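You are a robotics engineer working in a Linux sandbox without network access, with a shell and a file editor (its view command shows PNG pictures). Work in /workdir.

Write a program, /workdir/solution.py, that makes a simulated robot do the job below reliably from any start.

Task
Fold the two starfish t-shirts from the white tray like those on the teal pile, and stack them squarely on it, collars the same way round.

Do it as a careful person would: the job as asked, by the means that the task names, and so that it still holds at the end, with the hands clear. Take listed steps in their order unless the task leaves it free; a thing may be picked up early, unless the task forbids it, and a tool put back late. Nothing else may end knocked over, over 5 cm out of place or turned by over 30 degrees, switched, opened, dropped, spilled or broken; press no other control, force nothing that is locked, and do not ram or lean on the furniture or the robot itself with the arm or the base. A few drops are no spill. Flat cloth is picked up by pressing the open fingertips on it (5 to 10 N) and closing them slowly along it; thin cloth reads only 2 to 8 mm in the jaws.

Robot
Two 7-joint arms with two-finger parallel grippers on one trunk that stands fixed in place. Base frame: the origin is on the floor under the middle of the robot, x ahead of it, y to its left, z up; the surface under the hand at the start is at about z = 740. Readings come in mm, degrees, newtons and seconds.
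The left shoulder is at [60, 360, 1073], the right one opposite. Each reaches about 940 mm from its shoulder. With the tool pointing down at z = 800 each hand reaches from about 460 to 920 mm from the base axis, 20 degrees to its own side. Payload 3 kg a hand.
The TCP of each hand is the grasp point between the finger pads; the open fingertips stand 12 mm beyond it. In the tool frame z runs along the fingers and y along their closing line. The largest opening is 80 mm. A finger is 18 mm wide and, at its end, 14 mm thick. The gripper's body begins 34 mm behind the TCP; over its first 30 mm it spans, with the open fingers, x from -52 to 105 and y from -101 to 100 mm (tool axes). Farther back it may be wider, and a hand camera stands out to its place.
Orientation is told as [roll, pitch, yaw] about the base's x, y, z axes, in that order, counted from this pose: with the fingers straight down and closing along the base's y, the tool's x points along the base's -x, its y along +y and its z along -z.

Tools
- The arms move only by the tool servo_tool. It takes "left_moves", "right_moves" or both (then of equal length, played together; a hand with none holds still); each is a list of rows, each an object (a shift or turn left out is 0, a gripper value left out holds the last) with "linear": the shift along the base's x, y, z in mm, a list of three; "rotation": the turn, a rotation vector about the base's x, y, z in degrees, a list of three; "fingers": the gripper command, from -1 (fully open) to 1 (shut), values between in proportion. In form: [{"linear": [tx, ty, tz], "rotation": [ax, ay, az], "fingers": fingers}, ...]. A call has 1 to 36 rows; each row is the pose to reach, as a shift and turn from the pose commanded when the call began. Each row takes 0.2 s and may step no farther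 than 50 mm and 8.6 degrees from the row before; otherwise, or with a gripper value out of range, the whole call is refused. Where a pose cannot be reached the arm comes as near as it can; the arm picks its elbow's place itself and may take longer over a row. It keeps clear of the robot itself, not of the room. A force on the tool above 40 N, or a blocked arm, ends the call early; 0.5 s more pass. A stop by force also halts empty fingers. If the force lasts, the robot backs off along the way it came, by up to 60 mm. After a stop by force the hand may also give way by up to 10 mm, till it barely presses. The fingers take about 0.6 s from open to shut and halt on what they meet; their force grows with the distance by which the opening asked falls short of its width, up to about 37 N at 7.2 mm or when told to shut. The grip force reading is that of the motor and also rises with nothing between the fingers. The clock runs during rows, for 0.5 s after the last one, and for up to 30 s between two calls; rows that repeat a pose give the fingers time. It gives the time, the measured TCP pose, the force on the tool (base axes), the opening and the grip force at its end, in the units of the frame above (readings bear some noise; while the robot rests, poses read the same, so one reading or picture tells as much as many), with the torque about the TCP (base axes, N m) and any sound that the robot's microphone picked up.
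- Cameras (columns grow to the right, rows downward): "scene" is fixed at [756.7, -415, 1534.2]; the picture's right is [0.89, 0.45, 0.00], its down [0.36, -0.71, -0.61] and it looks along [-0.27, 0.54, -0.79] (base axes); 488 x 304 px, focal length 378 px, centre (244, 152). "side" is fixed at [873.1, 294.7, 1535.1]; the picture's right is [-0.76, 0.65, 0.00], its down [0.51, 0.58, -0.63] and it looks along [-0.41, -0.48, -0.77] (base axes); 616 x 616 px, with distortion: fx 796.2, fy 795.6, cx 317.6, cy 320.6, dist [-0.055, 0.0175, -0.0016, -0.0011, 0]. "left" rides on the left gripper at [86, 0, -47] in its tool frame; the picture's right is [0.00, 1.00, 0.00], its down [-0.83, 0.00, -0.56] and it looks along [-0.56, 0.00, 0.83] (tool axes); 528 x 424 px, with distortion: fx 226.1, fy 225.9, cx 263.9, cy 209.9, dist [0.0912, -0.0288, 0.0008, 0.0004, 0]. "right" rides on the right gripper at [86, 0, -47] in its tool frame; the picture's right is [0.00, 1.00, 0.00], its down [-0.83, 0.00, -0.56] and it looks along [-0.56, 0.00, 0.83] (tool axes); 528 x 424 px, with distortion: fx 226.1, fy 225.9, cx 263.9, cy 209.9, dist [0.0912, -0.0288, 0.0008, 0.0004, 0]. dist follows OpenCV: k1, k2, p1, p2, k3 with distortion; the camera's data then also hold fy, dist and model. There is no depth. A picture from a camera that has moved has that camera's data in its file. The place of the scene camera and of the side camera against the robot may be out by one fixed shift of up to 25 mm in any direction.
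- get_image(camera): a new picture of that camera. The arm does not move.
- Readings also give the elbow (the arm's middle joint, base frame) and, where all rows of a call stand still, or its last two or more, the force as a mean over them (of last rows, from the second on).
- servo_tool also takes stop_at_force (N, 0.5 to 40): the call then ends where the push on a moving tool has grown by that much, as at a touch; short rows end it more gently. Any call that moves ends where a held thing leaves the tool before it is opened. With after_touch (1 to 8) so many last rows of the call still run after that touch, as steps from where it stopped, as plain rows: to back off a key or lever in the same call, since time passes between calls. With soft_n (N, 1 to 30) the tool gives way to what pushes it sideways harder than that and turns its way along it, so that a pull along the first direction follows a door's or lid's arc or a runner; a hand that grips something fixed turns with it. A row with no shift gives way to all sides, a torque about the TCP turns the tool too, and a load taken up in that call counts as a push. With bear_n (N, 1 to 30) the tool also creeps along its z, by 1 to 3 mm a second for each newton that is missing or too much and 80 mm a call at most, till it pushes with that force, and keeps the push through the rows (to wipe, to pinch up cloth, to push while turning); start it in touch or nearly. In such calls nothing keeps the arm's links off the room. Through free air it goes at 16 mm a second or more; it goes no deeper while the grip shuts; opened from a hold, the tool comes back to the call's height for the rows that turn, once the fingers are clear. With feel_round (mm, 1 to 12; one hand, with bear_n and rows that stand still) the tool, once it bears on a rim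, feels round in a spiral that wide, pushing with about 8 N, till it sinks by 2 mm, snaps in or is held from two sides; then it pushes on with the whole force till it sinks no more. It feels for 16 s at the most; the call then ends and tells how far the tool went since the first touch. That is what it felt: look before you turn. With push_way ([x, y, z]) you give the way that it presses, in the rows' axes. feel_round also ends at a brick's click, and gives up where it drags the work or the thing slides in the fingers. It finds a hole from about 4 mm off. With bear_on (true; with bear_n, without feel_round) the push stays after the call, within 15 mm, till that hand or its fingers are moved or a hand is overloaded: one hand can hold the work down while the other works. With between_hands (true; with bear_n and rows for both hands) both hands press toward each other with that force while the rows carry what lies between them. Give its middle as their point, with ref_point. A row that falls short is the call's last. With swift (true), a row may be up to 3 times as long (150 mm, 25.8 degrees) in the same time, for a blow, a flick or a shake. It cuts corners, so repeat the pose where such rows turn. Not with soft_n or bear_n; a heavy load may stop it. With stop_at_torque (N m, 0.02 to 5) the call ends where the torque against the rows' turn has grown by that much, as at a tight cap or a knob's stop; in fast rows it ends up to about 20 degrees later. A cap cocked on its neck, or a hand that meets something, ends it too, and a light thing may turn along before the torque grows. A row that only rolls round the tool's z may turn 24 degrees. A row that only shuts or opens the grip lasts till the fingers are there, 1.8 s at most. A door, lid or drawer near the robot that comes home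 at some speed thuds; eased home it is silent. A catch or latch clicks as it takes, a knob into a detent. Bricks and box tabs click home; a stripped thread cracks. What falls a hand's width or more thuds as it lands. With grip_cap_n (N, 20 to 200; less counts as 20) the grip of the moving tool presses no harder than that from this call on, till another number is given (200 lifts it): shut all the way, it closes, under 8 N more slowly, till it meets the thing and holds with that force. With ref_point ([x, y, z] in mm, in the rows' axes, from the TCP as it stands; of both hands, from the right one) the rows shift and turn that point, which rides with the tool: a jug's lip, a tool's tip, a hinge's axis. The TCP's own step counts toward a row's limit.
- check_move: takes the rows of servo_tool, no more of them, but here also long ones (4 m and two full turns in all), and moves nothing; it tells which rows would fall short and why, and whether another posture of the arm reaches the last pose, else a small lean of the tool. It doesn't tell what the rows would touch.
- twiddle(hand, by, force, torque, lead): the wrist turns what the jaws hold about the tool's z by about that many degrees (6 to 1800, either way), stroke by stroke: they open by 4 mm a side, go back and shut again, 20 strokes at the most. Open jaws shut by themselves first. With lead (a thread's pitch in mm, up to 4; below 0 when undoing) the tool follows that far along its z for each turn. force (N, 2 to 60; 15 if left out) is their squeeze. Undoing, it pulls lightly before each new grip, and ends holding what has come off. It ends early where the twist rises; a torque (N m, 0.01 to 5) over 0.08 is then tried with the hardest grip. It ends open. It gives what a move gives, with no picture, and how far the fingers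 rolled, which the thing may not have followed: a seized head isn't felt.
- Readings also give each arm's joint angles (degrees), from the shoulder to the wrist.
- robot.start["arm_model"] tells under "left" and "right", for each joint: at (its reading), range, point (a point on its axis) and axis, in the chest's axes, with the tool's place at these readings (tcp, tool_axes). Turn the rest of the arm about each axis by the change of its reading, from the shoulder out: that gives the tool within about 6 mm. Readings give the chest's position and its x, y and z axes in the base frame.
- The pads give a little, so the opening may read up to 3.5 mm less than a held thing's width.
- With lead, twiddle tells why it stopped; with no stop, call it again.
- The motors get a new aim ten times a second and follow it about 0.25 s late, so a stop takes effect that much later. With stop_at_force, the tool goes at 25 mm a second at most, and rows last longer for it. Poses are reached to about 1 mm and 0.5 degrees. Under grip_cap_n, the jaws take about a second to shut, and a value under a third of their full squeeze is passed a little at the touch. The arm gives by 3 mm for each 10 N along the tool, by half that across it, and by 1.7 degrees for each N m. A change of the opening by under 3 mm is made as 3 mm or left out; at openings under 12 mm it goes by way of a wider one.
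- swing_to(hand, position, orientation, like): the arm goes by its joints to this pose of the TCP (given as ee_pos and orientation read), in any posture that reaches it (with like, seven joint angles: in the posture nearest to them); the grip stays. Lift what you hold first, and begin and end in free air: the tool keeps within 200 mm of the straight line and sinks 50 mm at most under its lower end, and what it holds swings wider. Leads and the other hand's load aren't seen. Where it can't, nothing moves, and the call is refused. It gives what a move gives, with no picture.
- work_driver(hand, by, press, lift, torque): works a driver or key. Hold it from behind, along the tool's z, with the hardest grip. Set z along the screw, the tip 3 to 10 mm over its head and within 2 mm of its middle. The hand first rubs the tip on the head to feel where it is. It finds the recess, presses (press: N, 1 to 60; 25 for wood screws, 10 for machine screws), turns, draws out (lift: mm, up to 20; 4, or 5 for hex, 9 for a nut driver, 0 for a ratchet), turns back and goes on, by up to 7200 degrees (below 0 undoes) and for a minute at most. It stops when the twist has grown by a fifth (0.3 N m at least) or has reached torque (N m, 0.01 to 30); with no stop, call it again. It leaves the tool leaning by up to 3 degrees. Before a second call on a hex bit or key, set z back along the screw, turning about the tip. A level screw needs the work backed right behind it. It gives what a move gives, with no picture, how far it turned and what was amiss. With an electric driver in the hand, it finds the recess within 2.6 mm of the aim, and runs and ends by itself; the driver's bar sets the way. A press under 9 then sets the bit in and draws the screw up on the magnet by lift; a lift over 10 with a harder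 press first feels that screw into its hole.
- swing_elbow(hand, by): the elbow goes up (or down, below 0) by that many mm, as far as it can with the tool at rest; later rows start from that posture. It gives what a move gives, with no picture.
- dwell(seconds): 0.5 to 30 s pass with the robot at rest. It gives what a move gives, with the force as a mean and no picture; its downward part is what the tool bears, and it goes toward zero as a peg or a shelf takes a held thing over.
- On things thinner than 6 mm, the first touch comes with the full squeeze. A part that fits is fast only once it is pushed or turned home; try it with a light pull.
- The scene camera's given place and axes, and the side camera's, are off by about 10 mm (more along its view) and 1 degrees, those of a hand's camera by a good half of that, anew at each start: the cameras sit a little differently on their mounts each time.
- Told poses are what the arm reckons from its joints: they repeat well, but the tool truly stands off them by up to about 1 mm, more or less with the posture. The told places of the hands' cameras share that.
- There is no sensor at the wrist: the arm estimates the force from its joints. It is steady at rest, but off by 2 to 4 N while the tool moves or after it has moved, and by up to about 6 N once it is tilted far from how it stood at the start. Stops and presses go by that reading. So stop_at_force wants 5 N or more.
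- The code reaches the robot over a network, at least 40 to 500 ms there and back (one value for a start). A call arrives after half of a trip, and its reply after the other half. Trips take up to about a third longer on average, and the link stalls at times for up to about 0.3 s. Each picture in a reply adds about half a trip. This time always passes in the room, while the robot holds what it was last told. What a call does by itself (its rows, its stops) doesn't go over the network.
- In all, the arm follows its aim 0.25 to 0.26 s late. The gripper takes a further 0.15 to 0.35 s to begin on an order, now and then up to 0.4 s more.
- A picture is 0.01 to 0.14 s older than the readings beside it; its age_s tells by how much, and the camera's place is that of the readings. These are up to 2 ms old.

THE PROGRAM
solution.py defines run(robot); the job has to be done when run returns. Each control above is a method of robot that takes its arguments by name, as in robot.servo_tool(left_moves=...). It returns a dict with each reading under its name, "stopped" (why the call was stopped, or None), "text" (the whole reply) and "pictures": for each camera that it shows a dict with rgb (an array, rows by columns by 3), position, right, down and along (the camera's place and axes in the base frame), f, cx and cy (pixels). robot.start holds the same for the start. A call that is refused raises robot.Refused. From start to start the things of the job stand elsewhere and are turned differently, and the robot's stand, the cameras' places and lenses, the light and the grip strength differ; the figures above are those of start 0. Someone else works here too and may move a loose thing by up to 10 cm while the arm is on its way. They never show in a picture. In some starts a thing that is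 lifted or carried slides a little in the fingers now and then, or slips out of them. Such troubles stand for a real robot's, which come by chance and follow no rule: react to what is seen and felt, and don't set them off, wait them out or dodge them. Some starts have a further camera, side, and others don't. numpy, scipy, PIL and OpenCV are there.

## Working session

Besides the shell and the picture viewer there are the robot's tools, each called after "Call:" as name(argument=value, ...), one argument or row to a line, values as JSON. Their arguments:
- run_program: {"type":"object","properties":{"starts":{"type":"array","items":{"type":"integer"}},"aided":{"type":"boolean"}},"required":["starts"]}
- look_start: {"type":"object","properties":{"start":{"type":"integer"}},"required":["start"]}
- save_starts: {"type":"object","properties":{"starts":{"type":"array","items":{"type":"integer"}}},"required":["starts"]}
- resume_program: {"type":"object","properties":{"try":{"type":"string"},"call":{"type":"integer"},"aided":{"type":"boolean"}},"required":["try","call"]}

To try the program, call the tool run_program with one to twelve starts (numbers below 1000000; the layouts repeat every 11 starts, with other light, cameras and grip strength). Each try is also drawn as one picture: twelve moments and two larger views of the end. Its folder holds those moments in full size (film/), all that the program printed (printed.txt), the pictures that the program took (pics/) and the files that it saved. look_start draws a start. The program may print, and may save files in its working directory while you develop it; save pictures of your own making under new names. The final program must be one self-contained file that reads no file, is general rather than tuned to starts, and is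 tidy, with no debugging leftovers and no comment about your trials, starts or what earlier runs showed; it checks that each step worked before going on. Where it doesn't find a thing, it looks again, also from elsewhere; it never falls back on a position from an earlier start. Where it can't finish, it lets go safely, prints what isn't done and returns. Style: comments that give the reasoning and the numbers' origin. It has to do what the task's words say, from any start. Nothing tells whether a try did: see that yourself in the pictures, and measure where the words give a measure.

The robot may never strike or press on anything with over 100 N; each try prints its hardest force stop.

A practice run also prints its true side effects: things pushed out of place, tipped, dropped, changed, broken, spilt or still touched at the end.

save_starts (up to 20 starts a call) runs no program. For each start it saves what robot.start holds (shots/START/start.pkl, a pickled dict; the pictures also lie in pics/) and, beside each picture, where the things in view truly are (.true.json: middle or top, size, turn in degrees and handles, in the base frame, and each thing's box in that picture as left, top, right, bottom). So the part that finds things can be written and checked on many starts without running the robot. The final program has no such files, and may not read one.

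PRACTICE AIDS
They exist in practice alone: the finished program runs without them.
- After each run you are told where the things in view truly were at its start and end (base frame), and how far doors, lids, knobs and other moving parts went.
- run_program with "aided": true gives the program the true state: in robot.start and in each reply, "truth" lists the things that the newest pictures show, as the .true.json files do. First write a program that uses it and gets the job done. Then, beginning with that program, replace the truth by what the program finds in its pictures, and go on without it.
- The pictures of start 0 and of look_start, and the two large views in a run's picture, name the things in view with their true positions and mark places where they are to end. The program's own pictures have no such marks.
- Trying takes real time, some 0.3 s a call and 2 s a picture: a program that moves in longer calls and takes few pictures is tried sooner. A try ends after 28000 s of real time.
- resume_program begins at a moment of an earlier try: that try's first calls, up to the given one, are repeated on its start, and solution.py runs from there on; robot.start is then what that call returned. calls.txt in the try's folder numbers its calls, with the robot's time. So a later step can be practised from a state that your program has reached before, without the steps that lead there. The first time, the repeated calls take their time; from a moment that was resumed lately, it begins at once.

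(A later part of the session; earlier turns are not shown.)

```bash
cd /workdir; cat src/p2.py src/p3.py
```

```text
# ---------------------------------------------------------------- the shirt's pattern

# Half the outline of a shirt lying flat, as (across, up from the hem): hem, armpit, cuff,
# sleeve tip, top of the sleeve, neck and collar.
HALF_OUTLINE = np.array([(145, 0), (145, 224), (186, 219), (227, 290), (155, 339), (58, 373), (46, 383), (15, 370)], float)
OUTLINE = np.vstack([HALF_OUTLINE, HALF_OUTLINE[::-1] * (-1, 1)])
CENTRE, STARFISH = np.array([0.0, 206.0]), np.array([0.0, 240.0])
# Where the left ones are pinched: 15 mm inside, so that both panels come between the fingers.
PINCH_AT = {"shoulder": (135, 330), "hem": (130, 16), "sleeve": (207, 285)}
CORNER_WAY = {"hem": (1, -1), "sleeve": (1, 0.3)}
EDGE_POINTS = np.vstack([np.linspace(a, b, int(distance(a, b) / 6) + 1, endpoint=False)
                         for a, b in zip(OUTLINE, np.roll(OUTLINE, -1, 0))])


def landmark(name, side):
    return np.array(PINCH_AT[name], float) * (side, 1)


class Fold:
    """A straight crease in the pattern: what lies beyond it is turned over."""

    def __init__(self, angle=0.0, offset=400.0):  # by default, no crease
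        self.angle, self.offset, self.normal = angle, offset, way(angle)

    def beyond(self, points):
        return (points - CENTRE) @ self.normal - self.offset

    def apply(self, points):
        return points - 2 * np.maximum(self.beyond(points), 0)[..., None] * self.normal

    def parts(self):
        """Outlines of the part that stays and of the part that is turned over."""
        over = self.beyond(EDGE_POINTS) > 0
        return EDGE_POINTS[~over], self.apply(EDGE_POINTS[over])


def drawn(polygons, middle, cell, size):
    image = np.zeros((size, size), np.uint8)
    for polygon in polygons:
        if len(polygon) > 2:
            corners = ((polygon - middle) / cell + (size - 1) / 2)[:, ::-1]
            cv2.fillPoly(image, [np.rint(corners * 16).astype(np.int32)], 1, shift=4)
    return image


def grid(cell, size):
    return (np.moveaxis(np.indices((size, size)), 0, -1) - (size - 1) / 2) * cell


class Lie:
    """How a shirt lies: the pattern in a frame, with at most one crease. Ripples shrink it a little."""

    def __init__(self, patch, frame, fold):
        self.patch, self.frame, self.fold = patch, frame, fold
        self.creased = fold.beyond(OUTLINE).max() > 0
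        model = drawn(fold.parts(), CENTRE, 5, 132) > 0
        # Drawing widens the model by half a cell, so the silhouette is widened alike.
        real = patch.depth(frame.world(CENTRE + grid(5, 132))) > -2.5
        self.overlap = (model & real).sum() / max((model | real).sum(), patch.area / (5 * frame.scale) ** 2)
        # Shrinking or a crease will always fit a little better, so each has to earn its place.
        self.merit = self.overlap - 5 * (frame.scale - 0.99) ** 2 - 0.02 * self.creased

    def refined(self):
        """The best fit near this one."""
        def lie(x):
            origin = x[:2] - Frame((0, 0), x[2], x[3] / 100).world(CENTRE)
            return Lie(self.patch, Frame(origin, x[2], x[3] / 100), Fold(*x[4:]))

        start = [*self.frame.world(CENTRE), self.frame.angle, 100 * self.frame.scale]
        start += [self.fold.angle, self.fold.offset] * int(self.creased)
        return lie(climb(lambda x: lie(x).merit, start, (10, 10, 4, -3, 4, 10)[:len(start)]))

    def place(self, point):
        return self.frame.world(self.fold.apply(np.asarray(point, float)))

    def stray(self, around, radius):
        """How far the real outline strays from the pattern's around a point of the pattern."""
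        near = EDGE_POINTS[np.linalg.norm(EDGE_POINTS - around, axis=1) < radius]
        return np.percentile(np.abs(self.patch.depth(self.place(near))), 80)

    def pinch_point(self, name, side):
        """Where to take this corner. A hem or a sleeve is taken at the real corner nearby."""
        point = landmark(name, side)
        if name == "shoulder":
            return self.patch.inset(self.place(point), 15)
        outward = self.place(point + 5 * unit(CORNER_WAY[name]) * (side, 1)) - self.place(point)
        return self.patch.tip(unit(outward), self.place(point))[0]

    def exposure(self, name, side):
        """2 if this corner lies free, 1 if it is on the outline but overlaps the rest, else 0."""
        point = landmark(name, side)
        # A shoulder will do with its sleeve tucked in, so it is judged toward the neck.
        # Where the whole shirt lies open, a corner that is drawn out or tucked in can't be mistaken.
        if self.stray(point - (30 * side, -10) if name == "shoulder" else point, 42) > (18 if self.creased else 30):
            return 0
        other = self.fold.parts()[int(self.fold.beyond(point) < 0)].astype(np.float32)
        overlaps = len(other) > 2 and cv2.pointPolygonTest(other, tuple(self.fold.apply(point)), True) > -12
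        return 1 if overlaps else 2

    def is_flat(self):
        """Whether the outline is the pattern's all round. A puckered sleeve does least harm."""
        limits = [((50, 375), 25, 13), (PINCH_AT["shoulder"], 60, 15), (PINCH_AT["hem"], 60, 11), (PINCH_AT["sleeve"], 60, 21)]
        return self.overlap > 0.95 and all(self.stray((side * across, along), radius) < limit
                                           for (across, along), radius, limit in limits for side in (1, -1))

    def print_up(self):
        """Whether the part that isn't turned over lies print up. Creased shapes may hide the print."""
        near = np.linalg.norm(self.patch.print_points - self.place(STARFISH), axis=1) < 90
        showing = near.sum() * CELL ** 2 > 150
        return showing != (self.fold.beyond(STARFISH) > 0)


class Matcher:
    """Finds how a shirt lies by comparing its silhouette with every once-folded pattern."""

    def __init__(self):
        # Creases that turn over more than half are the same shapes seen from the other side.
        folds = [Fold(a, o) for a in range(0, 360, 6) for o in range(0, 250, 14)]
        self.folds = [Fold()] + [f for f in folds if f.beyond(OUTLINE).max() > 25]
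        self.middles = [CENTRE + grid(10, 66)[drawn(f.parts(), CENTRE, 10, 66) > 0].mean(0) for f in self.folds]
        self.shapes = np.array([drawn(f.parts(), m, 10, 60).ravel() for f, m in zip(self.folds, self.middles)], np.float32)

    def match(self, patch):
        # With the centroids laid together, only the turn and the crease are left to try.
        angles, scale = np.arange(0, 360, 5), 0.97
        real = [patch.depth(Frame(patch.middle, a, scale).world(grid(10, 60))).ravel() > -5 for a in angles]
        real = np.array(real, np.float32)
        common = self.shapes @ real.T
        overlap = common / (self.shapes.sum(1)[:, None] + real.sum(1) - common)
        guesses = [(0, overlap[0].argmax())]
        for _ in range(6):
            guesses.append(np.unravel_index(overlap.argmax(), overlap.shape))
            overlap[:, np.abs(wrap(angles - angles[guesses[-1][1]])) < 18] = 0
        lies = []
        for k, a in guesses:
            origin = patch.middle - Frame((0, 0), angles[a], scale).world(self.middles[k])
            lies.append(Lie(patch, Frame(origin, angles[a], scale), self.folds[k]).refined())
        return max(lies, key=lambda lie: lie.merit)


# ---------------------------------------------------------------- the arms

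SHOULDER = {"left": np.array([60.0, 360.0, 1073.0]), "right": np.array([60.0, -360.0, 1073.0])}
STRAIGHT_DOWN = Rotation.from_matrix(np.diag([-1.0, 1.0, -1.0]))
CAMERA = np.array([86.0, 0.0, -47.0])  # in the tool frame
HEEL = [(-52, -100, -34), (-52, 100, -34)]  # the corners of the gripper's body on the side without the camera
BRISK, SWIFT = 45, 110  # mm a row; the limits are 50, and 150 for swift rows
HOVER = TABLE + 95


def pose(point, z, yaw, tilt=(0, 0)):
    """A hand's pose as one vector. The tilt points where the fingertips lean; its length is the angle."""
    return np.array([*point, z, yaw, *tilt], float)


def at_height(stance, z):
    """A stance is a dict with the pose of one hand or of both."""
    return {hand: pose(p[:2], z, p[3], p[4:]) for hand, p in stance.items()}


def abreast(left, right, z, line, splay=0):
    """Both hands on a line that heads from the right one to the left one.

    The jaws close across the line, the cameras face outward, and the bodies lean apart by splay.
    """
    return {"left": pose(left, z, line - 180, -splay * way(line)), "right": pose(right, z, line, splay * way(line))}


def spanning(middle, span, z, line=90, splay=0):
    return abreast(middle + span / 2 * way(line), middle - span / 2 * way(line), z, line, splay)


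def line_of(left, right):
    return 90 + wrap(heading(left - right) - 90)


def leaning(tilt):
    return Rotation.from_rotvec([tilt[1], -tilt[0], 0], degrees=True)


def attitude(p):
    return leaning(p[4:]) * Rotation.from_euler("z", p[3], degrees=True) * STRAIGHT_DOWN


def fingertips(gap):
    """Their corners, in the tool frame."""
    return [(x, y, 12) for x in (-9, 9) for y in (-gap / 2 - 14, gap / 2 + 14)]


def depth_of(corners, hand, p):
    """How far below the TCP the lowest of these corners of the hand is."""
    return -attitude(within_reach(hand, p)).apply(corners)[:, 2].min()


def camera_over(spot, height, yaw):
    """The pose that holds the right hand's camera over a spot, looking down but for 12 degrees."""
    shoulder = SHOULDER["right"][:2]
    spot = shoulder + min(distance(spot, shoulder), 660) * unit(spot - shoulder)  # the arm's reach up there
    p = pose(spot, TABLE + height, yaw, -22 * way(yaw))
    p[:3] -= attitude(p).apply(CAMERA)
    return p


def bearing(hand, point):
    return heading(point[:2] - SHOULDER[hand][:2])


def in_roll_range(hand, point, yaw, period=360):
    """The like yaw nearest to the middle of the last joint's range, so that no move winds it up."""
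    middle = bearing(hand, point) + (-45 if hand == "left" else 45)
    return middle + wrap(yaw - middle, period)


def flange_and_wrist(hand, position, tilt):
    """From the arm's model: the last joint is 207 mm behind the TCP, the wrist 88 mm beside it."""
    angle = np.radians(np.linalg.norm(tilt))
    fingers = np.array([*np.sin(angle) * unit(tilt), -np.cos(angle)])
    flange = position - 207 * fingers
    outward = flange - SHOULDER[hand]
    return flange, flange - 88 * unit(outward - (outward @ fingers) * fingers)


def within_reach(hand, p):
    """The pose, leaned just enough to bring the wrist 240 to 702 mm from the shoulder."""
    def span(tilt):
        return distance(flange_and_wrist(hand, p[:3], tilt)[1], SHOULDER[hand])

    tilt, step = p[4:], way(bearing(hand, p)) * (1 if span(p[4:]) > 400 else -1)
    for _ in range(70):
        if 240 <= span(tilt) <= 702:
            break
        tilt = tilt + step
    return pose(p[:2], p[2], p[3], tilt)


def balls(hand, p):
    """Centres and radii of balls that cover an arm with its elbow up (links of 327 and 393 mm)."""
    shoulder = SHOULDER[hand]
    flange, wrist = flange_and_wrist(hand, p[:3], p[4:])
    span, ahead = min(distance(wrist, shoulder), 719), unit(wrist - shoulder)
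    foot = (327 ** 2 - 393 ** 2 + span ** 2) / (2 * span)
    elbow = shoulder + foot * ahead + np.sqrt(max(327 ** 2 - foot ** 2, 0)) * unit((0, 0, 1) - ahead[2] * ahead)
    axle = 45 * unit(np.cross(flange - p[:3], flange - wrist))
    tool = p[:3] + attitude(p).apply([(0, 0, -120), (0, -70, -65), (0, 70, -65), (-20, 0, -70), (82, 0, -55)])
    links = [(shoulder, elbow, 85), (elbow, wrist, 75), (wrist - axle, wrist + axle, 70), (flange, tool[0], 55),
             (tool[1], tool[2], 35), (tool[3], tool[4], 32), (p[:3], tool[0], 22)]
    return np.vstack([np.linspace(a, b, 9) for a, b, _ in links]), np.repeat([r for _, _, r in links], 9)


def clearance(rows):
    """The least distance between the two arms over these rows."""
    arms = [(balls("left", row["left"]), balls("right", row["right"])) for row in rows]
    return min((cdist(a, b) - a_radii[:, None] - b_radii).min() for (a, a_radii), (b, b_radii) in arms)


class Arms:
    """Moves the hands through stances and checks that they got there."""

    def __init__(self, robot):
        self.robot = robot
        self.shut = set()
        self.read(robot.start)

    def read(self, reply):
        self.reply, self.stance = reply, {}
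        for hand in HANDS:
            position = np.array(reply[hand + "_ee_pos"], float)
            turn = Rotation.from_euler("xyz", reply[hand + "_orientation"], degrees=True)
            fingers = turn.apply((0, 0, -1))
            tilt = np.degrees(np.arccos(np.clip(-fingers[2], -1, 1))) * unit(fingers[:2])
            yaw = heading((leaning(tilt).inv() * turn).apply((1, 0, 0)))
            self.stance[hand] = pose(position[:2], position[2], in_roll_range(hand, position, yaw), tilt)

    def holds(self, hand):
        return hand in self.shut and self.reply[hand + "_finger_gap"] > 0.7  # empty jaws read 0, cloth 2 or more

    def plan(self, stances, step):
        """Rows for both hands, from where they are through the stances."""
        turn = max(8, step / 5.5)
        now, rows = self.stance, []
        for stance in stances:
            goal = {**now, **stance}
            count = int(max(distance(now[h][:3], goal[h][:3]) for h in HANDS) / step) + 1
            while True:
                leg = [{h: within_reach(h, now[h] + t * (goal[h] - now[h])) for h in HANDS}
                       for t in np.linspace(0, 1, count + 1)]
                steepest = max((attitude(b[h]) * attitude(a[h]).inv()).magnitude()
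                               for a, b in zip(leg, leg[1:]) for h in HANDS)
                if np.degrees(steepest) < turn or count > 60:
                    break
                count = max(count + 1, int(count * np.degrees(steepest) / turn))
            rows, now = rows + leg[1:], goal
        return rows

    def moves(self, rows, hands):
        """Rows in servo_tool's form."""
        def move(here, there):
            turn = attitude(there) * attitude(here).inv()
            return {"linear": (there - here)[:3].tolist(), "rotation": turn.as_rotvec(degrees=True).tolist()}

        return {h + "_moves": [move(self.stance[h], row[h]) for row in rows] for h in hands}

    def call(self, moves, **options):
        """One servo call. True if it ended at the force that it was to stop at."""
        try:
            self.read(self.robot.servo_tool(**moves, **options))
        except self.robot.Refused as refusal:
            raise Setback(f"a move was refused: {refusal}")
        stopped = self.reply["stopped"]
        if stopped and not ("stop_at_force" in options and "as much as was asked" in stopped):
            raise Setback(stopped)
        for hand in self.shut:
            if not self.holds(hand):
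                raise Setback(f"the {hand} hand is empty")
        return bool(stopped)

    def move(self, *stances, step=BRISK, gaps=None, **options):
        """Go through the stances. Gaps, by hand, are set on the way."""
        hands = [h for h in HANDS if any(h in stance for stance in stances)]
        rows = self.plan(stances, step)
        if step > BRISK:
            options["swift"] = True
        for first in range(0, len(rows), 36):
            part = rows[first:first + 36]
            moves = self.moves(part, hands)
            for hand, gap in (gaps or {}).items():
                moves[hand + "_moves"][0]["fingers"] = 1 - gap / 40
            if self.call(moves, **options):
                return
            if max(distance(self.stance[h][:3], part[-1][h][:3]) for h in hands) > 20:
                raise Setback("a hand fell short of its aim")

    def route(self, goal, aside):
        """Stances to the goal that keep the arms apart: together if they can, else in turn."""
        singly = [{hand: p} for hand, p in goal.items()]
        routes = [[goal], singly, singly[::-1]]
        routes += [[{h: aside[h] for h in hands}] + route for hands in (["right"], ["left"], HANDS) for route in routes]
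        # Where they stand close at either end, no route can do better than that.
        wanted = min(60, clearance([self.stance, self.plan([goal], SWIFT)[-1]]) - 3)
        found = []
        for route in routes:
            found.append(clearance(self.plan(route, BRISK)))
            if found[-1] > wanted:
                break
        return routes[int(np.argmax(found))]

    def can(self, stances):
        """Whether both the model of the arms and the robot itself allow this path."""
        rows = self.plan(stances, SWIFT)[:36]
        if clearance(rows) < 0:
            return False
        try:
            return "every row is in reach" in self.robot.check_move(**self.moves(rows, HANDS))["text"]
        except self.robot.Refused:
            return False

    def wound_up(self):
        """Where two joints come into line, they creep against each other: 1 and 3, or 5 and 7."""
        angles = {hand: np.abs(self.reply[hand + "_joint angles"]) for hand in HANDS}
        return [hand for hand in HANDS if angles[hand][2] > 60 or angles[hand][4] > 90]

    def unwind(self, hand, p):
        """Go to this pose in the plain posture, elbow up, that the model of the arms assumes."""
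        mirror = -1 if hand == "left" else 1
        like = mirror * np.array([bearing(hand, p), 0, 0, 0, 0, 0, bearing(hand, p) - p[3]]) + (0, 0, 0, 120, 0, 60, 0)
        orientation = (attitude(p) * STRAIGHT_DOWN.inv()).as_euler("xyz", degrees=True)
        try:
            self.read(self.robot.swing_to(hand=hand, position=p[:3].tolist(), orientation=orientation.tolist(), like=like.tolist()))
        except self.robot.Refused as refusal:
            print("The arm stays as it is:", refusal)

    def grip(self, hands, still_rows=0, **options):
        """Shut the jaws in place, and tell whether all have a firm hold: both panels read 2 mm or more.

        Rows that stand still first give bear_n the time to press.
        """
        self.call({h + "_moves": [{}] * still_rows + [{"fingers": 1}] for h in hands}, **options)
        self.shut |= {h for h in hands if self.reply[h + "_finger_gap"] > 1.6}
        return self.shut >= set(hands)

    def release(self, hands, gap):
        self.shut -= set(hands)
        self.call({h + "_moves": [{"fingers": 1 - gap / 40}] for h in hands})

    def shifted(self, hands, shift):
        return {h: self.stance[h] + (*shift, 0, 0, 0) for h in hands}
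```

```bash
cd /workdir; sed -n 1,270p src/p4.py
```

```text
# ---------------------------------------------------------------- the job

WORK_X = 510.0  # a shirt centred here has hem and collar within both arms' reach
HALF_BODY, HALF_WIDTH = 143.0, 87.0  # of an open shirt and of a folded one: those on the pile are 180 wide
LOOK_HEIGHT = 480.0  # from here a hand camera sees a whole open shirt past its fingers
HEAP_AREA = 30000.0  # a crumpled shirt covers 20000 mm2, an open one 123000
TRAILER = 130.0  # a packet drawn by its folded edge turns about a point this far behind the pinch
PILE_AT_HAND = Frame((450, -372), 0)  # the left hand reaches over all of it here
PILE_ASIDE = Frame((450, -670), 0)  # clear of an open shirt and of the hand at its sleeve
TURNING_POINT = np.array([560.0, -134.0])  # leaves a packet beside the pile at hand, and on the grey table


def require(condition, trouble):
    if not condition:
        raise Setback(trouble)


class Lay:
    """A shirt is lifted by two points till it hangs free, pulled straight, and trailed onto the table.

    It hangs so deep and is to lie about the middle. The hands stand on the line, and end at
    the far side (toward 1) or at the near side (-1).
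    """

    def __init__(self, middle, depth, toward, line=90, strokes=((0, 25, 0),)):
        self.depth, self.top, self.line, self.strokes = depth, TABLE + depth + 22, line, strokes
        self.course = toward * way(line - 90)
        self.start, self.end = middle - (depth / 2 + 70) * self.course, middle + (depth / 2 - 5) * self.course

    def rise(self, left, right, splay=0):
        """High up, the arms cross unless the hands stand side by side, so they turn while still low."""
        middle, line = (left + right) / 2, line_of(left, right)
        return [spanning(middle[:2] + t ** 1.5 * (self.start - middle[:2]), distance(left, right),
                         middle[2] + t * (self.top - middle[2]), line + min(t / 0.55, 1) * (self.line - line),
                         splay * min(2 - 2 * t, 1))
                for t in (0, 0.1, 0.25, 0.4, 0.55, 0.75, 1)]

    def descent(self, span):
        """Along faster than down, so that the low edge always trails and can't tuck under."""
        stances = [spanning(self.end + beyond * self.course, span - 15, TABLE + z, self.line) for beyond, z, _ in self.strokes]
        for stance, (_, _, lean) in zip(stances, self.strokes):
            for p in stance.values():
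                p[4:] += lean * self.course
        return stances


class Job:
    def __init__(self, robot):
        self.robot, self.arms, self.matcher = robot, Arms(robot), Matcher()
        self.camera_shift = np.zeros(3)
        self.edge, self.work = 150.0, np.array([WORK_X, -120.0])  # until the table has been seen
        self.tray_home = self.pile_home = self.pile = self.pile_in_top = None
        self.cloth = None  # the patch last seen
        self.spots, self.folded, self.stacked = {}, set(), []
        self.shakes = 0

    # ---- getting about and looking

    @property
    def aside(self):
        """Where each hand waits, out of the other's way."""
        return {"left": pose((410, self.work[1] + 330), 975, -45), "right": pose((520, self.work[1] - 340), 1020, 60)}

    def travel(self, goal, gap=None):
        """Through free air; a hand that has no goal goes aside."""
        wound_up = self.arms.wound_up()
        if wound_up:
            with suppress(Setback):  # a wound-up arm may not get all the way
                self.arms.move(*self.arms.route(self.aside, self.aside), step=SWIFT)
            for hand in wound_up:
                self.arms.unwind(hand, self.aside[hand])
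        route = self.arms.route({**self.aside, **goal}, self.aside)
        self.arms.move(*route, step=SWIFT, gaps=dict.fromkeys(goal, gap))

    def picture(self):
        picture = dict(self.robot.get_image(camera="right")["pictures"]["right"])
        picture["axes"] = np.array([picture[name] for name in ("right", "down", "along")], float)
        picture["position"] = np.array(picture["position"], float) - self.camera_shift @ picture["axes"]
        return picture

    def look(self, spot, height=LOOK_HEIGHT, yaw=0):
        self.travel({"right": camera_over(np.array(spot), height, yaw)}, gap=80)
        return self.picture()

    def search(self, what, spot, detect, height=LOOK_HEIGHT):
        """Look for a thing where it should be, then all over the table."""
        for place in [spot] + [(x, y) for x in (480, 700) for y in (-150, -500, -850)]:
            found = detect(self.look(place, height))
            if found is not None:
                return found
            height = LOOK_HEIGHT
        raise Stuck(f"the {what} can't be found")

    def find(self, colour, spot, plane, height=LOOK_HEIGHT, convex=False):
        """A garment's patch, seen whole and from above."""
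        def detect(picture):
            return TopView(picture, plane).patch(colour, self.edge + 150, convex)  # the blue gift tray lies beyond

        patch = self.search(f"{colour} shirt", spot, detect, height)
        if patch.cut_off or distance(patch.middle, spot) > height / 3:
            patch = self.search(f"{colour} shirt", patch.middle, detect, height)
        self.cloth, self.spots[colour] = patch, patch.middle
        return patch

    def find_packet(self, colour, spot, plane):
        return Packet(self.find(colour, spot, plane, plane - TABLE + 310, convex=True))

    def tray_in(self, picture):
        return TopView(picture, TRAY_RIM).tray(self.edge + 100)

    def find_work_place(self):
        self.edge = self.search("table's edge", self.work, lambda picture: TopView(picture, TABLE).table_edge())
        # An open shirt is 460 wide. Where that is too far right for the left arm, it laps onto the wooden table.
        y = min(self.edge - 245, -120)
        self.work = np.array([WORK_X, y if y > -225 else self.edge - 165])

    def survey(self):
        """Correct the camera's given place by two views of the tray, and choose the place to work."""
        self.find_work_place()
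        spot = self.search("tray", self.work - (50, 0), self.tray_in).origin
        pictures = [self.look(spot, yaw=yaw) for yaw in (150, 0)]
        total = np.zeros(3)
        for _ in range(2):
            trays = [self.tray_in(picture) for picture in pictures]
            require(all(trays), "the tray isn't seen from both sides")
            # The error across the view turns with the hand and the tray doesn't; that along it shows in the size.
            turned = (pictures[0]["axes"] - pictures[1]["axes"])[:2, :2].T
            too_near = (pictures[0]["position"][2] - TRAY_RIM) * (2 / (trays[0].scale + trays[1].scale) - 1)
            shift = np.array([*np.linalg.solve(turned, trays[0].origin - trays[1].origin), too_near])
            total += shift
            for picture in pictures:
                picture["position"] -= shift @ picture["axes"]
        require(np.linalg.norm(total[:2]) < 22 and abs(trays[0].angle - trays[1].angle) < 2, "the tray moved between two views")
        self.camera_shift += total
        self.find_work_place()

    # ---- handling

    def let_go(self):
        """Set down whatever is held, open both hands, and lift them above everything on the table."""
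        arms = self.arms
        held = [p for h, p in arms.stance.items() if arms.holds(h) and p[2] > HOVER + 40]
        arms.shut.clear()
        # A hanging shirt is brought down toward the middle of the table, away from its edge.
        steps = [lambda: arms.move(at_height(arms.shifted(HANDS, (WORK_X - held[0][0], 0, 0)), HOVER))] * bool(held) + [
            lambda: arms.release(HANDS, 40),
            lambda: arms.move({h: pose(p[:2], max(p[2], TABLE + 170), p[3], p[4:]) for h, p in arms.stance.items()})]
        for step in steps:
            try:
                step()
            except Setback as trouble:
                print("While letting go:", trouble)

    def persist(self, tries, step, *arguments):
        """Do a step, and do it again after a setback."""
        for _ in range(tries):
            try:
                return step(*arguments)
            except Setback as trouble:
                print("Setback:", trouble)
                self.let_go()
        raise Stuck(f"{tries} tries to {step.__name__.replace('_', ' ')} failed")

    def pinch(self, stance, gap=30, thickness=8, ground=TABLE):
        """From above the stance: press the open fingertips on the cloth, and shut them.

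        A hand that gets no hold tries again, farther in, wider and harder.
        """
        for extra, force in ((0, 7), (6, 9), (11, 10)):
            low = {}
            for hand, p in at_height(stance, ground + 12).items():
                point = p[:2] + extra * unit(self.cloth.middle - p[:2])
                low[hand] = pose(point, ground + thickness + depth_of(fingertips(gap + extra), hand, p), p[3], p[4:])
            self.arms.move(low, gaps=dict.fromkeys(stance, gap + extra))
            if self.arms.grip(stance, still_rows=4 if thickness < 10 else 6, bear_n=force):
                return
            stance = {hand: p for hand, p in stance.items() if hand not in self.arms.shut}
            self.arms.move(self.arms.shifted(stance, (0, 0, 20)))
            self.arms.release(stance, gap)
        raise Setback("the fingers get no hold on the cloth")

    def pinch_for(self, paths, gap=30, thickness=8, ground=TABLE):
        """Pinch where the first two-handed path that the arms can follow begins. Gives the rest of it, or None."""
        for path in paths:
            above = at_height(path[0], HOVER + ground - TABLE)
            if self.arms.can(self.arms.route(above, self.aside) + path):
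                self.travel(above, gap)
                self.pinch(above, gap, thickness, ground)
                return path[1:]
        return None

    def put_down(self, hands, gap, *shifts):
        self.arms.release(hands, gap)
        self.arms.move(*[self.arms.shifted(hands, shift) for shift in shifts])

    # ---- the tray

    def slide_tray(self, away):
        """Slide the tray by its right wall to the far side of the table, or back to where it stood."""
        def hand(frame):
            return {"right": pose(frame.world((2 - TRAY_SIZE[0] / 2, 95)), TRAY_RIM - 13, frame.angle)}

        parked = Frame((885, self.edge - 470), -90)
        tray = self.search("tray", self.work - (50, 0) if away else parked.origin, self.tray_in)
        home = self.tray_home or tray
        # The lane leads round the shirt that lies beside the tray, and keeps off the pile.
        lane = [home, Frame((home.origin[0], self.edge - 450), home.angle), Frame((660, self.edge - 500), -45), parked]
        lane = lane if away else lane[::-1]
        passed = np.argmin([distance(frame.origin, tray.origin) for frame in lane[:-1]])
        self.travel(at_height(hand(tray), TABLE + 160), gap=44)
        self.arms.move(hand(tray))
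        require(self.arms.grip(["right"]), "the tray's wall isn't between the fingers")
        self.tray_home = home
        self.arms.move(*[hand(frame) for frame in lane[passed + 1:]])
        self.put_down(["right"], 40, (0, 0, 130))
        tray, goal = self.search("tray", lane[-1].origin, self.tray_in), lane[-1]
        require(distance(tray.origin, goal.origin) < 28 and abs(tray.angle - goal.angle) < 10, "the tray isn't where it was slid")

    # ---- opening a shirt out

    def draw_out(self, colour, spot):
        """Lift a heap by a thin grab at its top, and lay it down as a rope with its low end to the left."""
        patch = self.find(colour, spot, TABLE + 50)
        spot = patch.inset(patch.middle + 25 * way(140 * self.shakes), patch.depth(patch.points).max() - 10)
        # Far out the hand leans, which would bring a camera on its near side down to the tray's rim.
        yaw = bearing("right", spot) + 180 * (distance(spot, SHOULDER["right"][:2]) > 760)
        above = {"right": pose(spot, TABLE + 170, yaw)}
        self.travel(above, gap=40)
        for z in (85, 62, 40) if patch.area < HEAP_AREA else ():  # a heap stands about 100 mm high
            self.arms.move(at_height(above, TABLE + z))
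            if self.arms.grip(["right"]):
                break
            self.arms.release(["right"], 40)
        else:
            self.pinch(above, thickness=14)
        path = [pose(spot + 0.25 * (self.work - spot), TABLE + 330, 0.7 * yaw)]
        path += [pose(self.work + (0, y), TABLE + z, 45) for y, z in ((130, 490), (100, 340), (-50, 160), (-230, 55))]
        self.arms.move(*[{"right": p} for p in path])
        self.put_down(["right"], 50, (0, -40, 110))

    def shake_out(self, colour, patch):
        """Hang the shirt by one corner: its lowest point is then another corner, for the other hand."""
        def above(hand, tip, inward):  # the jaws close along the way inward
            return {hand: pose(tip, HOVER, in_roll_range(hand, tip, heading(inward) - 90, 180))}

        self.shakes += 1  # each shake takes hold somewhere else
        tips = [patch.tip(way(angle)) for angle in range(0, 360, 30)]
        tips = [tip for tip in tips if distance(tip[0], SHOULDER["left"][:2]) < 790 and tip[0][0] > 300]
        if patch.area < HEAP_AREA or not tips:
            self.draw_out(colour, patch.middle)
            tip = self.find(colour, self.work, TABLE + 8).tip(way(90))
        else:
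            tip = max(tips, key=lambda tip: distance(tip[0], patch.middle) + 30 * way(140 * self.shakes) @ tip[1])
        stance = above("left", *tip)
        self.travel(stance, gap=30)
        self.pinch(stance, thickness=12)
        # The longest hang, from a hem corner to the far sleeve, is 480 mm. Its end is trailed onto the table.
        spot = self.work - (0, 60)
        path = [pose(spot + (0, y), TABLE + z, -90) for y, z in ((0, 530), (25, 400), (260, 250))]
        self.arms.move(at_height(stance, TABLE + 140), *[{"left": p} for p in path])
        self.arms.move({"right": camera_over(spot - (0, 80), 400, 60)}, step=SWIFT, gaps={"right": 80})
        self.cloth = tail = TopView(self.picture(), TABLE + 8).patch(colour, spot[1] + 260)
        require(tail is not None, "the hanging shirt's end isn't seen")
        stance = above("right", *tail.tip(way(-90)))
        require(clearance(self.arms.plan([stance], BRISK)) > 20, "the shirt hangs too short for the other hand")
        self.arms.move(stance, step=SWIFT, gaps={"right": 30})
        self.pinch(stance, thickness=12)
        lay = Lay(self.work + (10, 30), 295, 1)
        self.arms.move(*lay.rise(*(self.arms.stance[h][:3] for h in HANDS))[2:])
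        self.stretch_and_lay(lay, 430)  # the distance of the farthest two pinches
```

```bash
cd /workdir; sed -n 270,531p src/p4.py; cat dev/trace.py
```

```text
        self.stretch_and_lay(lay, 430)  # the distance of the farthest two pinches

    def stretch_and_lay(self, lay, longest):
        def span():
            return distance(self.arms.stance["left"][:3], self.arms.stance["right"][:3])

        self.arms.move(spanning(lay.start, max(longest, span()), lay.top, lay.line), step=4, stop_at_force=5)
        self.arms.move(*lay.descent(span()))
        self.put_down(HANDS, 30, (0, 0, 80))

    def ways_to_hang(self, lie, hem_first):
        """Pairs of corners for the left and right hand, best first, each with its lay.

        Hung by its shoulders, each in the proper hand, a shirt comes to lie face down with the collar
        away. By its hem it does so too: that frees a tucked collar, but tucks the sleeves in. Hung by
        one side, it is laid aslant, turned toward where the proper hands can take it next.
        """
        proper = -1 if lie.print_up() else 1
        by_shoulders, by_hem = Lay(self.work - (15, 0), 335, 1), Lay(self.work - (10, 0), 367, -1)
        ends = [[(("shoulder", side), ("shoulder", -side), by_shoulders), (("hem", side), ("hem", -side), by_hem)]
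                for side in (proper, -proper)]
        sides = [(*[(top, side), ("hem", side)][::order], Lay(self.work + (10, 20), depth, 1, 90 + 20 * side * proper))
                 for order in (1, -1) for top, depth in (("sleeve", 395), ("shoulder", 355)) for side in (1, -1)]

        def exposure(hang):
            return min(lie.exposure(*corner) for corner in hang[:2])

        return sorted(filter(exposure, ends[0][::-1 if hem_first else 1] + sides + ends[1]), key=exposure, reverse=True)

    def hang_and_lay(self, lie, hangs):
        """Lay the shirt out anew by the first pair of corners that can be taken. False if none can."""
        for *corners, lay in hangs:
            left, right = (np.array([*lie.pinch_point(*corner), TABLE + 15]) for corner in corners)
            # Beyond these the arms would cross, the hands would lean too far, or they would meet.
            reaches = [distance(point[:2], SHOULDER[h][:2]) for h, point in zip(HANDS, (left, right))]
            if not (-15 < line_of(left, right) < 205 and 270 < min(reaches) and max(reaches) < 830 and distance(left, right) > 150):
                continue
            path = self.pinch_for(lay.rise(left, right, splay) for splay in (0, 8, 14))
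            if path:
                self.arms.move(*path)
                self.stretch_and_lay(lay, distance(*(landmark(*corner) for corner in corners)) + 50)
                return True
        return False

    def in_place(self, lie):
        """Whether the shirt lies face down, collar away, where both hands can fold it."""
        return (not lie.print_up() and abs(lie.frame.angle) < 10
                and distance(lie.frame.world(CENTRE), self.work + (30, 0)) < 45)

    def spread(self, colour, spot):
        """Open the shirt out until it is ready to fold, and tell how it lies."""
        lays = in_place = 0
        for _ in range(14):
            patch, spot = self.find(colour, spot, TABLE + 5), self.work
            lie = self.matcher.match(patch)
            flat = Lie(patch, lie.frame, Fold()).refined()
            if self.in_place(flat) and flat.is_flat():
                return flat
            in_place += self.in_place(flat)
            # A loose fit misplaces the corners. Then, or where laying gets nowhere, shake it out afresh.
            if lie.overlap > 0.86 and lays < 8 and self.hang_and_lay(lie, self.ways_to_hang(lie, in_place % 3 == 2)):
                lays += 1
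            else:
                self.shake_out(colour, patch)
                lays = in_place = 0
        raise Setback(f"the {colour} shirt doesn't lie flat")

    # ---- folding

    def fold_over(self, starts, ends, stances, arch, end_height, gap=30, thickness=8):
        """Pinch two points and carry them over to their ends along flattened half circles.

        The hands are held as in the first of the stances in which the arms can do that.
        """
        starts, ends = np.array(starts), np.array(ends)
        radii = np.linalg.norm(ends - starts, axis=1) / 2

        def on_arc(stance, angle):
            t = (1 - np.cos(angle)) / 2
            heights = TABLE + 16 + t * (end_height - 16) + arch * radii * np.sin(angle)
            return {h: pose(point, z, stance[h][3], stance[h][4:])
                    for h, point, z in zip(HANDS, starts + t * (ends - starts), heights)}

        angles = np.linspace(0, np.pi, 9 if radii.max() < 140 else 13)
        path = self.pinch_for(([on_arc(stance, angle) for angle in angles] for stance in stances), gap, thickness)
        require(path, "the hands can't reach this fold")
        self.arms.move(*path)
        # Leaving toward the free edge smooths the flap down, where leaving straight up may lift it.
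        onward = 15 * unit((ends - starts).sum(0))
        self.put_down(HANDS, gap, (*onward, 20), (*onward, 85))

    def fold_side(self, frame, patch, side):
        """Turn one side over onto the back, by its hem corner and its sleeve's tip."""
        hem = patch.ends(frame, [125 * side])[0, 0]
        corner = np.array([(side * patch.sides(frame, [hem + 18])).max() - 13, hem + 16])
        sleeve = frame.local(patch.tip(side * frame.left + 0.3 * frame.along)[0]) * (side, 1)
        # Each is mirrored in the crease, but short by the cloth that the bend and the pinch take up.
        ends = [(2 * HALF_WIDTH - point[0] + slack, point[1]) for point, slack in ((corner, 4), (sleeve, 24))]
        starts, ends = (frame.world(np.array(points) * (side, 1)) for points in ((corner, sleeve), ends))
        # Both cameras face the robot: rolling the right wrist round would swing its elbow against the left arm.
        stances = [{h: pose((0, 0), 0, frame.angle, lean * splay * frame.along) for h, lean in zip(HANDS, (1, -1))}
                   for splay in (6, 0, 11)]
        self.fold_over(starts, ends, stances, arch=0.75, end_height=26)

    def fold_in_half(self, frame, patch):
        """Bring the shoulders over to the hem, which turns the print up."""
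        top = frame.local(patch.points)[:, 1].max()
        hem = np.median(patch.ends(frame, (-50, 0, 50))[:, 0])
        middles = patch.sides(frame, (top - 55, hem + 25)).mean(1)
        starts, ends = [], []
        for across in (64, -64):  # the hands' bodies allow no less
            along = patch.ends(frame, [middles[0] + across])[0, 1] - 16
            starts.append(frame.world((middles[0] + across, along)))
            # The thick fold takes up cloth; the collar is to end just over the hem.
            ends.append(frame.world((middles[1] + across, hem + top - along + 17)))
        stances = [spanning(frame.origin, 0, 0, frame.angle + 90, splay) for splay in (14, 17, 20)]
        self.fold_over(starts, ends, stances, arch=0.6, end_height=36, gap=38, thickness=14)

    def body_frame(self, frame, patch, half_widths):
        """The shirt's axis from the hem up, given how far right and left of it its sides should be.

        Each fold draws the whole shirt along a little, so this is found anew, and checked.
        """
        frame = Frame(frame.world((0, np.median(patch.ends(frame, (-50, 0, 50))[:, 0]))), frame.angle)
        frame = patch.midline(frame, np.linspace(30, 190, 9))
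        frame = Frame(frame.world(((half_widths[0] - half_widths[1]) / 2, 0)), frame.angle)
        errors = patch.sides(frame, np.linspace(25, 325, 16)) * (-1, 1) - half_widths
        errors[9:, np.array(half_widths) > HALF_WIDTH] = 0  # there an open side has its sleeve
        require(np.abs(errors).max() < 19 and frame.local(patch.points)[:, 1].max() > 355, "a side isn't folded straight")
        return frame

    def fold(self, colour, spot):
        lie = self.spread(colour, spot)
        patch = lie.patch
        frame = self.body_frame(Frame(lie.frame.origin, lie.frame.angle), patch, (HALF_BODY, HALF_BODY))
        for side, half_widths in ((1, (HALF_BODY, HALF_WIDTH)), (-1, (HALF_WIDTH, HALF_WIDTH))):
            self.fold_side(frame, patch, side)
            patch = self.find(colour, self.work, TABLE + 7)
            frame = self.body_frame(frame, patch, half_widths)
        self.fold_in_half(frame, patch)

    def is_neat(self, packet):
        """The task allows 25 mm in size and 15 mm sticking out; some of that is kept for the camera."""
        return (packet.printed and packet.fill > 0.915 and packet.overhang < 13
                and abs(packet.width - 180) < 20 and abs(packet.length - 196) < 20)

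    # ---- stacking

    def pile_top(self):
        return TABLE + 40 + 22 * len(self.stacked)

    def find_pile(self):
        """The teal shirts' frame. Once they are covered, it goes with the shirt that lies on them."""
        spot = self.pile.origin if self.pile else (450, self.edge - 900)
        if self.stacked:
            top = self.find_packet(self.stacked[-1], spot, self.pile_top() - 5).frame
            self.pile = Frame(top.world(self.pile_in_top.origin), top.angle + self.pile_in_top.angle)
        else:
            top = self.find_packet("teal", spot, self.pile_top() - 5)
            require(top.printed, "the pile's collar can't be told")
            self.pile = top.frame
        self.pile_home = self.pile_home or self.pile
        return self.pile

    def slide_pile(self, goal):
        """Push the pile by its side to this frame. Two fingertips set wide apart steer it along a gentle curve."""
        def hand(frame, short=0):
            # Shirts on the pile stand higher than the fingers are long, so then the hand leans away from them.
            # Leaning by over 30 degrees, the fingertips would ride up on the lowest shirt and jam it.
            push, lean = side * frame.left, 25 if self.stacked else 0
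            point = frame.origin - (90 + 9 + lean / 6 + short) * push
            p = pose(point, TABLE + 18, frame.angle + 90, lean * push)
            p[2] = 2.5 + max(TABLE + depth_of(fingertips(80), "right", p), TABLE + 40 + depth_of(HEEL, "right", p))
            return {"right": p}

        pile = self.find_pile()
        side, length = np.sign(goal.origin[1] - pile.origin[1]), distance(goal.origin, pile.origin)
        if length < 30:
            return
        curve = CubicHermiteSpline((0, side * length)[::int(side)], *(
            [getattr(frame, name) for frame in (pile, goal)][::int(side)] for name in ("origin", "left")))
        lane = [Frame(curve(s), heading(curve(s, 1)) - 90) for s in np.linspace(0, side * length, 13)]
        self.travel(at_height(hand(pile, 18), TABLE + 190), gap=80)
        self.arms.move(hand(pile, 18))
        self.pile = goal
        self.arms.move(*[hand(frame) for frame in lane], step=25)
        self.arms.move(at_height(hand(goal, 15), TABLE + 40), at_height(hand(goal, 25), TABLE + 190))
        pile = self.find_pile()
        require(distance(pile.origin, goal.origin) < 25 and abs(wrap(pile.angle - goal.angle)) < 10, "the pile isn't where it was pushed")

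    def turn_round(self, packet):
        """Pinch the folded edge and draw the packet like a trailer: ahead, then round till the collar points away."""
        def hitch(axle, course, z=TABLE + 24):
            # The fingertips lean back toward the packet, so that its edge leaves them flat.
            return {"right": pose(axle + TRAILER * way(course), z, course + 90, -12 * way(course))}

        course = wrap(packet.frame.angle + 180)
        # The inner finger lands 34 mm inside the edge and the outer one beside it, so all layers are taken.
        axle = packet.frame.world((0, 10 + TRAILER - packet.length / 2))
        self.travel(hitch(axle, course, HOVER + 20), gap=44)
        self.pinch(hitch(axle, course), gap=44, thickness=16)
        ahead = heading(TURNING_POINT - axle)
        # The last 20 degrees are beyond the wrist, and are left to the two-handed carry.
        self.arms.move(hitch(axle, course), hitch(axle, ahead),
                       *[hitch(TURNING_POINT, angle) for angle in np.linspace(ahead, -160, 13)], step=30)
        self.put_down(["right"], 45, (*30 * way(-160), 60), (*30 * way(-160), 120))

    def lay_on_pile(self, packet):
        """Hang the packet by the corners of its folded edge, and trail it onto the pile from the collar end."""
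        def path(splay):
            fold, top = 10 - packet.length / 2, self.pile_top()
            places = ((packet.frame, fold, TABLE + 16), (packet.frame, fold + 20, TABLE + 90), (packet.frame, fold + 120, top + 205),
                      (self.pile, 112, top + 205), (self.pile, -84, top + 25))
            return [spanning(frame.world((0, along)), 132, z, frame.angle + 90, splay) for frame, along, z in places]

        carry = self.pinch_for(map(path, (14, 17, 20)), gap=44, thickness=16)
        require(carry, "the hands can't carry the shirt to the pile")
        self.arms.move(*carry[:-1], step=35)  # the pause after this lets it stop swinging
        self.arms.move(carry[-1], step=30)
        self.put_down(HANDS, 40, (*-20 * self.pile.along, 30), (*-20 * self.pile.along, 100))

    def neat_packet(self, colour, spot, plane=TABLE + 16):
        packet = self.find_packet(colour, spot, plane)
        if not self.is_neat(packet):
            self.folded.discard(colour)
            raise Setback(f"the {colour} shirt isn't folded neatly")
        return packet

    def fold_and_stack(self, colour):
        if colour not in self.folded:
            if self.pile and self.pile.origin[1] > PILE_ASIDE.origin[1] + 50:
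                self.slide_pile(PILE_ASIDE)
            self.fold(colour, self.spots.get(colour, self.work + (300, -80)))
            self.folded.add(colour)
            self.spots[colour] = self.work - (75, 0)
        packet = self.neat_packet(colour, self.spots[colour])
        if abs(packet.frame.angle) > 45:
            self.turn_round(packet)
            packet = self.neat_packet(colour, TURNING_POINT - (40, 15))
        self.slide_pile(PILE_AT_HAND)
        self.lay_on_pile(self.neat_packet(colour, packet.frame.origin))
        packet = self.find_packet(colour, self.pile.origin, self.pile_top() + 17)
        self.pile_in_top = Frame(packet.frame.local(self.pile.origin), self.pile.angle - packet.frame.angle)
        self.stacked.append(colour)

    def do(self):
        self.persist(3, self.survey)
        self.persist(3, self.slide_tray, True)
        for colour in ("blue", "orange"):  # the one on the table first: it is in the way of the other
            self.persist(5, self.fold_and_stack, colour)
        self.persist(3, self.slide_pile, self.pile_home)
        self.persist(3, self.slide_tray, False)
        self.travel({})


def run(robot):
    job = Job(robot)
    try:
        job.do()
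    except (Setback, Stuck) as trouble:
        job.let_go()
        print("Not done:", trouble)


# ======== development only
import sys as _sys, time as _time
import pickle as _pickle, builtins as _b, os as _os
LIMIT, REAL = 1500, 7200
START = int(_os.getcwd().split('start')[-1]) if 'start' in _os.getcwd() else 0
_T0 = _time.time()
def print(*a):
    with open('log.txt', 'a') as f: _b.print(*a, file=f)
def dbg_draw(view, patch=None, lie=None, marks=(), box=(200, 1000, -700, 200), text=''):
    im = np.clip(view.rgb*130, 0, 255).astype(np.uint8)[..., ::-1].copy()
    px = lambda P: np.rint(((np.asarray(P, float) - CORNER)/CELL)[..., ::-1]).astype(np.int32)
    if patch is not None:
        for p in px(patch.points[patch.depth(patch.points) < 2]): im[p[1], p[0]] = (255, 255, 255)
    if lie is not None:
        for part, c in zip(lie.fold.parts(), ((0, 255, 0), (0, 200, 255))):
            if len(part) > 2: cv2.polylines(im, [px(lie.frame.world(part))], True, c, 1)
        for n in PINCH_AT:
            for s in (1, -1):
                cv2.circle(im, tuple(px(lie.pinch_point(n, s) if lie.exposure(n, s) else lie.place(landmark(n, s)))), 3, [(0, 0, 255), (0, 200, 255), (0, 255, 0)][lie.exposure(n, s)], -1)
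        text += f' {lie.overlap:.3f} s={lie.frame.scale:.2f} up={int(lie.print_up())}'
    if patch is not None: text += f' a={patch.area/1000:.0f}'
    for m in marks: cv2.drawMarker(im, tuple(px(m)), (255, 0, 255), cv2.MARKER_CROSS, 11, 2)
    a, b = px([box[0], box[2]]), px([box[1], box[3]])
    im = im[max(a[1], 0):b[1], max(a[0], 0):b[0]].copy()
    cv2.putText(im, text, (3, 12), 0, .42, (0, 255, 255), 1)
    return im
class _D: n = 0; view = patch = lie = None; marks = []; t = 0; calls = 0; text = ''; truth = None; pic = None
def _flush():
    if _D.patch is not None:
        m = _D.patch.middle; x = max(200, min(m[0] - 300, 440)); y = m[1] - 300
        cv2.imwrite(f'v{_D.n:03d}.png', dbg_draw(_D.view, _D.patch, _D.lie, _D.marks, (x, x + 600, y, y + 600), _D.text))
def _who():
    f = _sys._getframe(2); names = []
    while f and len(names) < 2:
        if f.f_code.co_name not in ('move', 'call', 'travel', 'look', 'search', '<lambda>', 'grip', 'release', 'persist', '_call', '_wrap'): names.append(f.f_code.co_name)
        f = f.f_back
    return '/'.join(names[::-1])
_tv = TopView.__init__
def _ti(self, picture, height):
    _D.pic, _D.plane = picture, height; _tv(self, picture, height)
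TopView.__init__ = _ti
_patch = TopView.patch
def _p(self, colour, *a):
    p = _patch(self, colour, *a)
    if p is not None:
        _D.n += 1; _D.view, _D.patch, _D.lie, _D.marks, _D.text = self, p, None, [], f'{_D.n} t={_D.t:.0f}'; _flush()
        o = next((o for o in _D.truth or [] if o['name'].startswith(colour + ' t-')), None)
        print(f'  VIEW {_D.n} {colour} area={p.area/1000:.0f} at {p.middle.round()} cut={p.cut_off}', o and f"open={o['lies_open']} top={o['top_z']}")
        _pickle.dump(dict(pic=_D.pic, truth=_D.truth, colour=colour, args=a, t=_D.t, call=_D.calls, plane=_D.plane), open(f'v{_D.n:03d}.pkl', 'wb'))
    return p
TopView.patch = _p
_match = Matcher.match
def _m(self, patch):
    l = _match(self, patch); _D.lie = l; _flush()
    print(f'  LIE ov={l.overlap:.3f} s={l.frame.scale:.2f} up={l.print_up()} at {l.frame.world(CENTRE).round()} ang={l.frame.angle:.0f} fold={l.fold.angle:.0f},{l.fold.offset:.0f}', {n: (l.exposure(n, 1), l.exposure(n, -1)) for n in PINCH_AT})
    return l
Matcher.match = _m
_flat = Lie.is_flat
def _r(l):
    ok = _flat(l)
    print(f'  FLAT {ok} ov={l.overlap:.3f} s={l.frame.scale:.3f} at {l.frame.world(CENTRE).round()} ang={l.frame.angle:.0f}', [round(float(l.stray(landmark(n, s), 60))) for s in (1, -1) for n in PINCH_AT], [round(float(l.stray((50*s, 375), 25))) for s in (1, -1)])
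    return ok
Lie.is_flat = _r
_body = Job.body_frame
def _f(self, frame, patch, hw):
    try: fr = _body(self, frame, patch, hw)
    except Setback: fr = None
    f = fr or frame
    print('  BODY', bool(fr), f.origin.round(), round(f.angle, 1), patch.sides(f, np.linspace(25, 325, 7)).round().astype(int).T.tolist(), 'top', round(f.local(patch.points)[:, 1].max()))
    return _body(self, frame, patch, hw)
Job.body_frame = _f
_hang = Job.stretch_and_lay
def _h(self, lay, longest):
    print('  LAY depth', lay.depth, 'line', lay.line); return _hang(self, lay, longest)
Job.stretch_and_lay = _h
_pk = Packet.__init__
def _k(self, patch):
    _pk(self, patch); print(f'  PACKET at {self.frame.origin.round()} ang={self.frame.angle:.1f} {self.width:.0f}x{self.length:.0f} fill={self.fill:.3f} over={self.overhang:.0f} printed={self.printed}')
Packet.__init__ = _k
_tray = Job.tray_in
def _t(self, p):
    t = _tray(self, p); print('  TRAY', t and (t.origin.round(), round(t.angle, 1), round(t.scale, 3)), 'shift', self.camera_shift.round(1), 'edge', self.edge, 'work', self.work); return t
Job.tray_in = _t
_can = Arms.can
def _c(self, st):
    ok = _can(self, st); print('  CAN', ok, round(clearance(self.plan(st, SWIFT))), '' if ok else getattr(_D, 'check', '')); _D.check = ''; return ok
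Arms.can = _c
_pinch = Job.pinch
def _pi(self, stance, *a, **k):
    _D.marks += [p[:2] for p in stance.values()]; _flush(); return _pinch(self, stance, *a, **k)
Job.pinch = _pi
class _Spy:
    def __init__(s, r): s.r = r; s.start = r.start; s.Refused = r.Refused; s.t = r.start['time_s']
    def check_move(s, **k):
        rep = s.r.check_move(**k); _D.calls += 1; _D.check = rep['text'][:170]; return rep
    def get_image(s, **k):
        rep = s.r.get_image(**k); _D.calls += 1
        _D.truth = rep.get('truth')
        for o in rep.get('truth') or []:
            if 'own_corners' in o and o['centre'][2] > 785: print('  T', o['name'], o['centre'], o['own_corners'], o['neck'], o['top_z'])
            elif 'teal' in o['name']: print('  T teal', o['centre'], o['yaw'])
        return rep
    def swing_to(s, **k):
        rep = s.r.swing_to(**k); _D.calls += 1; _D.t = rep['time_s']; h = k['hand']
        print(f"{_D.calls:3d} SWING t={_D.t:5.1f} dt={_D.t - s.t:.1f}", np.round(rep[h + '_ee_pos']).astype(int).tolist(), np.round(rep[h + '_joint angles']).astype(int).tolist(), rep['stopped']); s.t = _D.t
        return rep
    def servo_tool(s, **k):
        if _D.t > LIMIT or _time.time() - _T0 > REAL: raise SystemExit('time limit')
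        t = _time.time(); rep = s.r.servo_tool(**k); _D.calls += 1; _D.t = rep['time_s']
        hs = [h for h in HANDS if h + '_moves' in k]
        print(f"{_D.calls:3d} {_who():28s} n={len(k[hs[0] + '_moves']):2d} t={_D.t:5.1f} dt={_D.t - s.t:.1f} real={_time.time() - t:.0f}",
              *[f"|{h[0]} {np.round(rep[h + '_ee_pos']).astype(int).tolist()} F={np.round(rep[h + '_wrist_force']).astype(int).tolist()} g={rep[h + '_finger_gap']} J={np.round(rep[h + '_joint angles']).astype(int).tolist()}" for h in hs])
        s.t = _D.t
        extra = [l[:200] for l in rep['text'].split('\n') if not any(l.startswith(x) for x in ('time_s', 'left_', 'right_', 'chest', 'left joints', 'right joints')) and 'as much as was asked' not in l and l.strip()]
        if extra: print('     >>', extra)
        return rep
_run = run
def run(robot):
    try: _run(_Spy(robot))
    except SystemExit as e: print(e)
    _b.print('end', _D.t, round(_time.time() - _T0))
```

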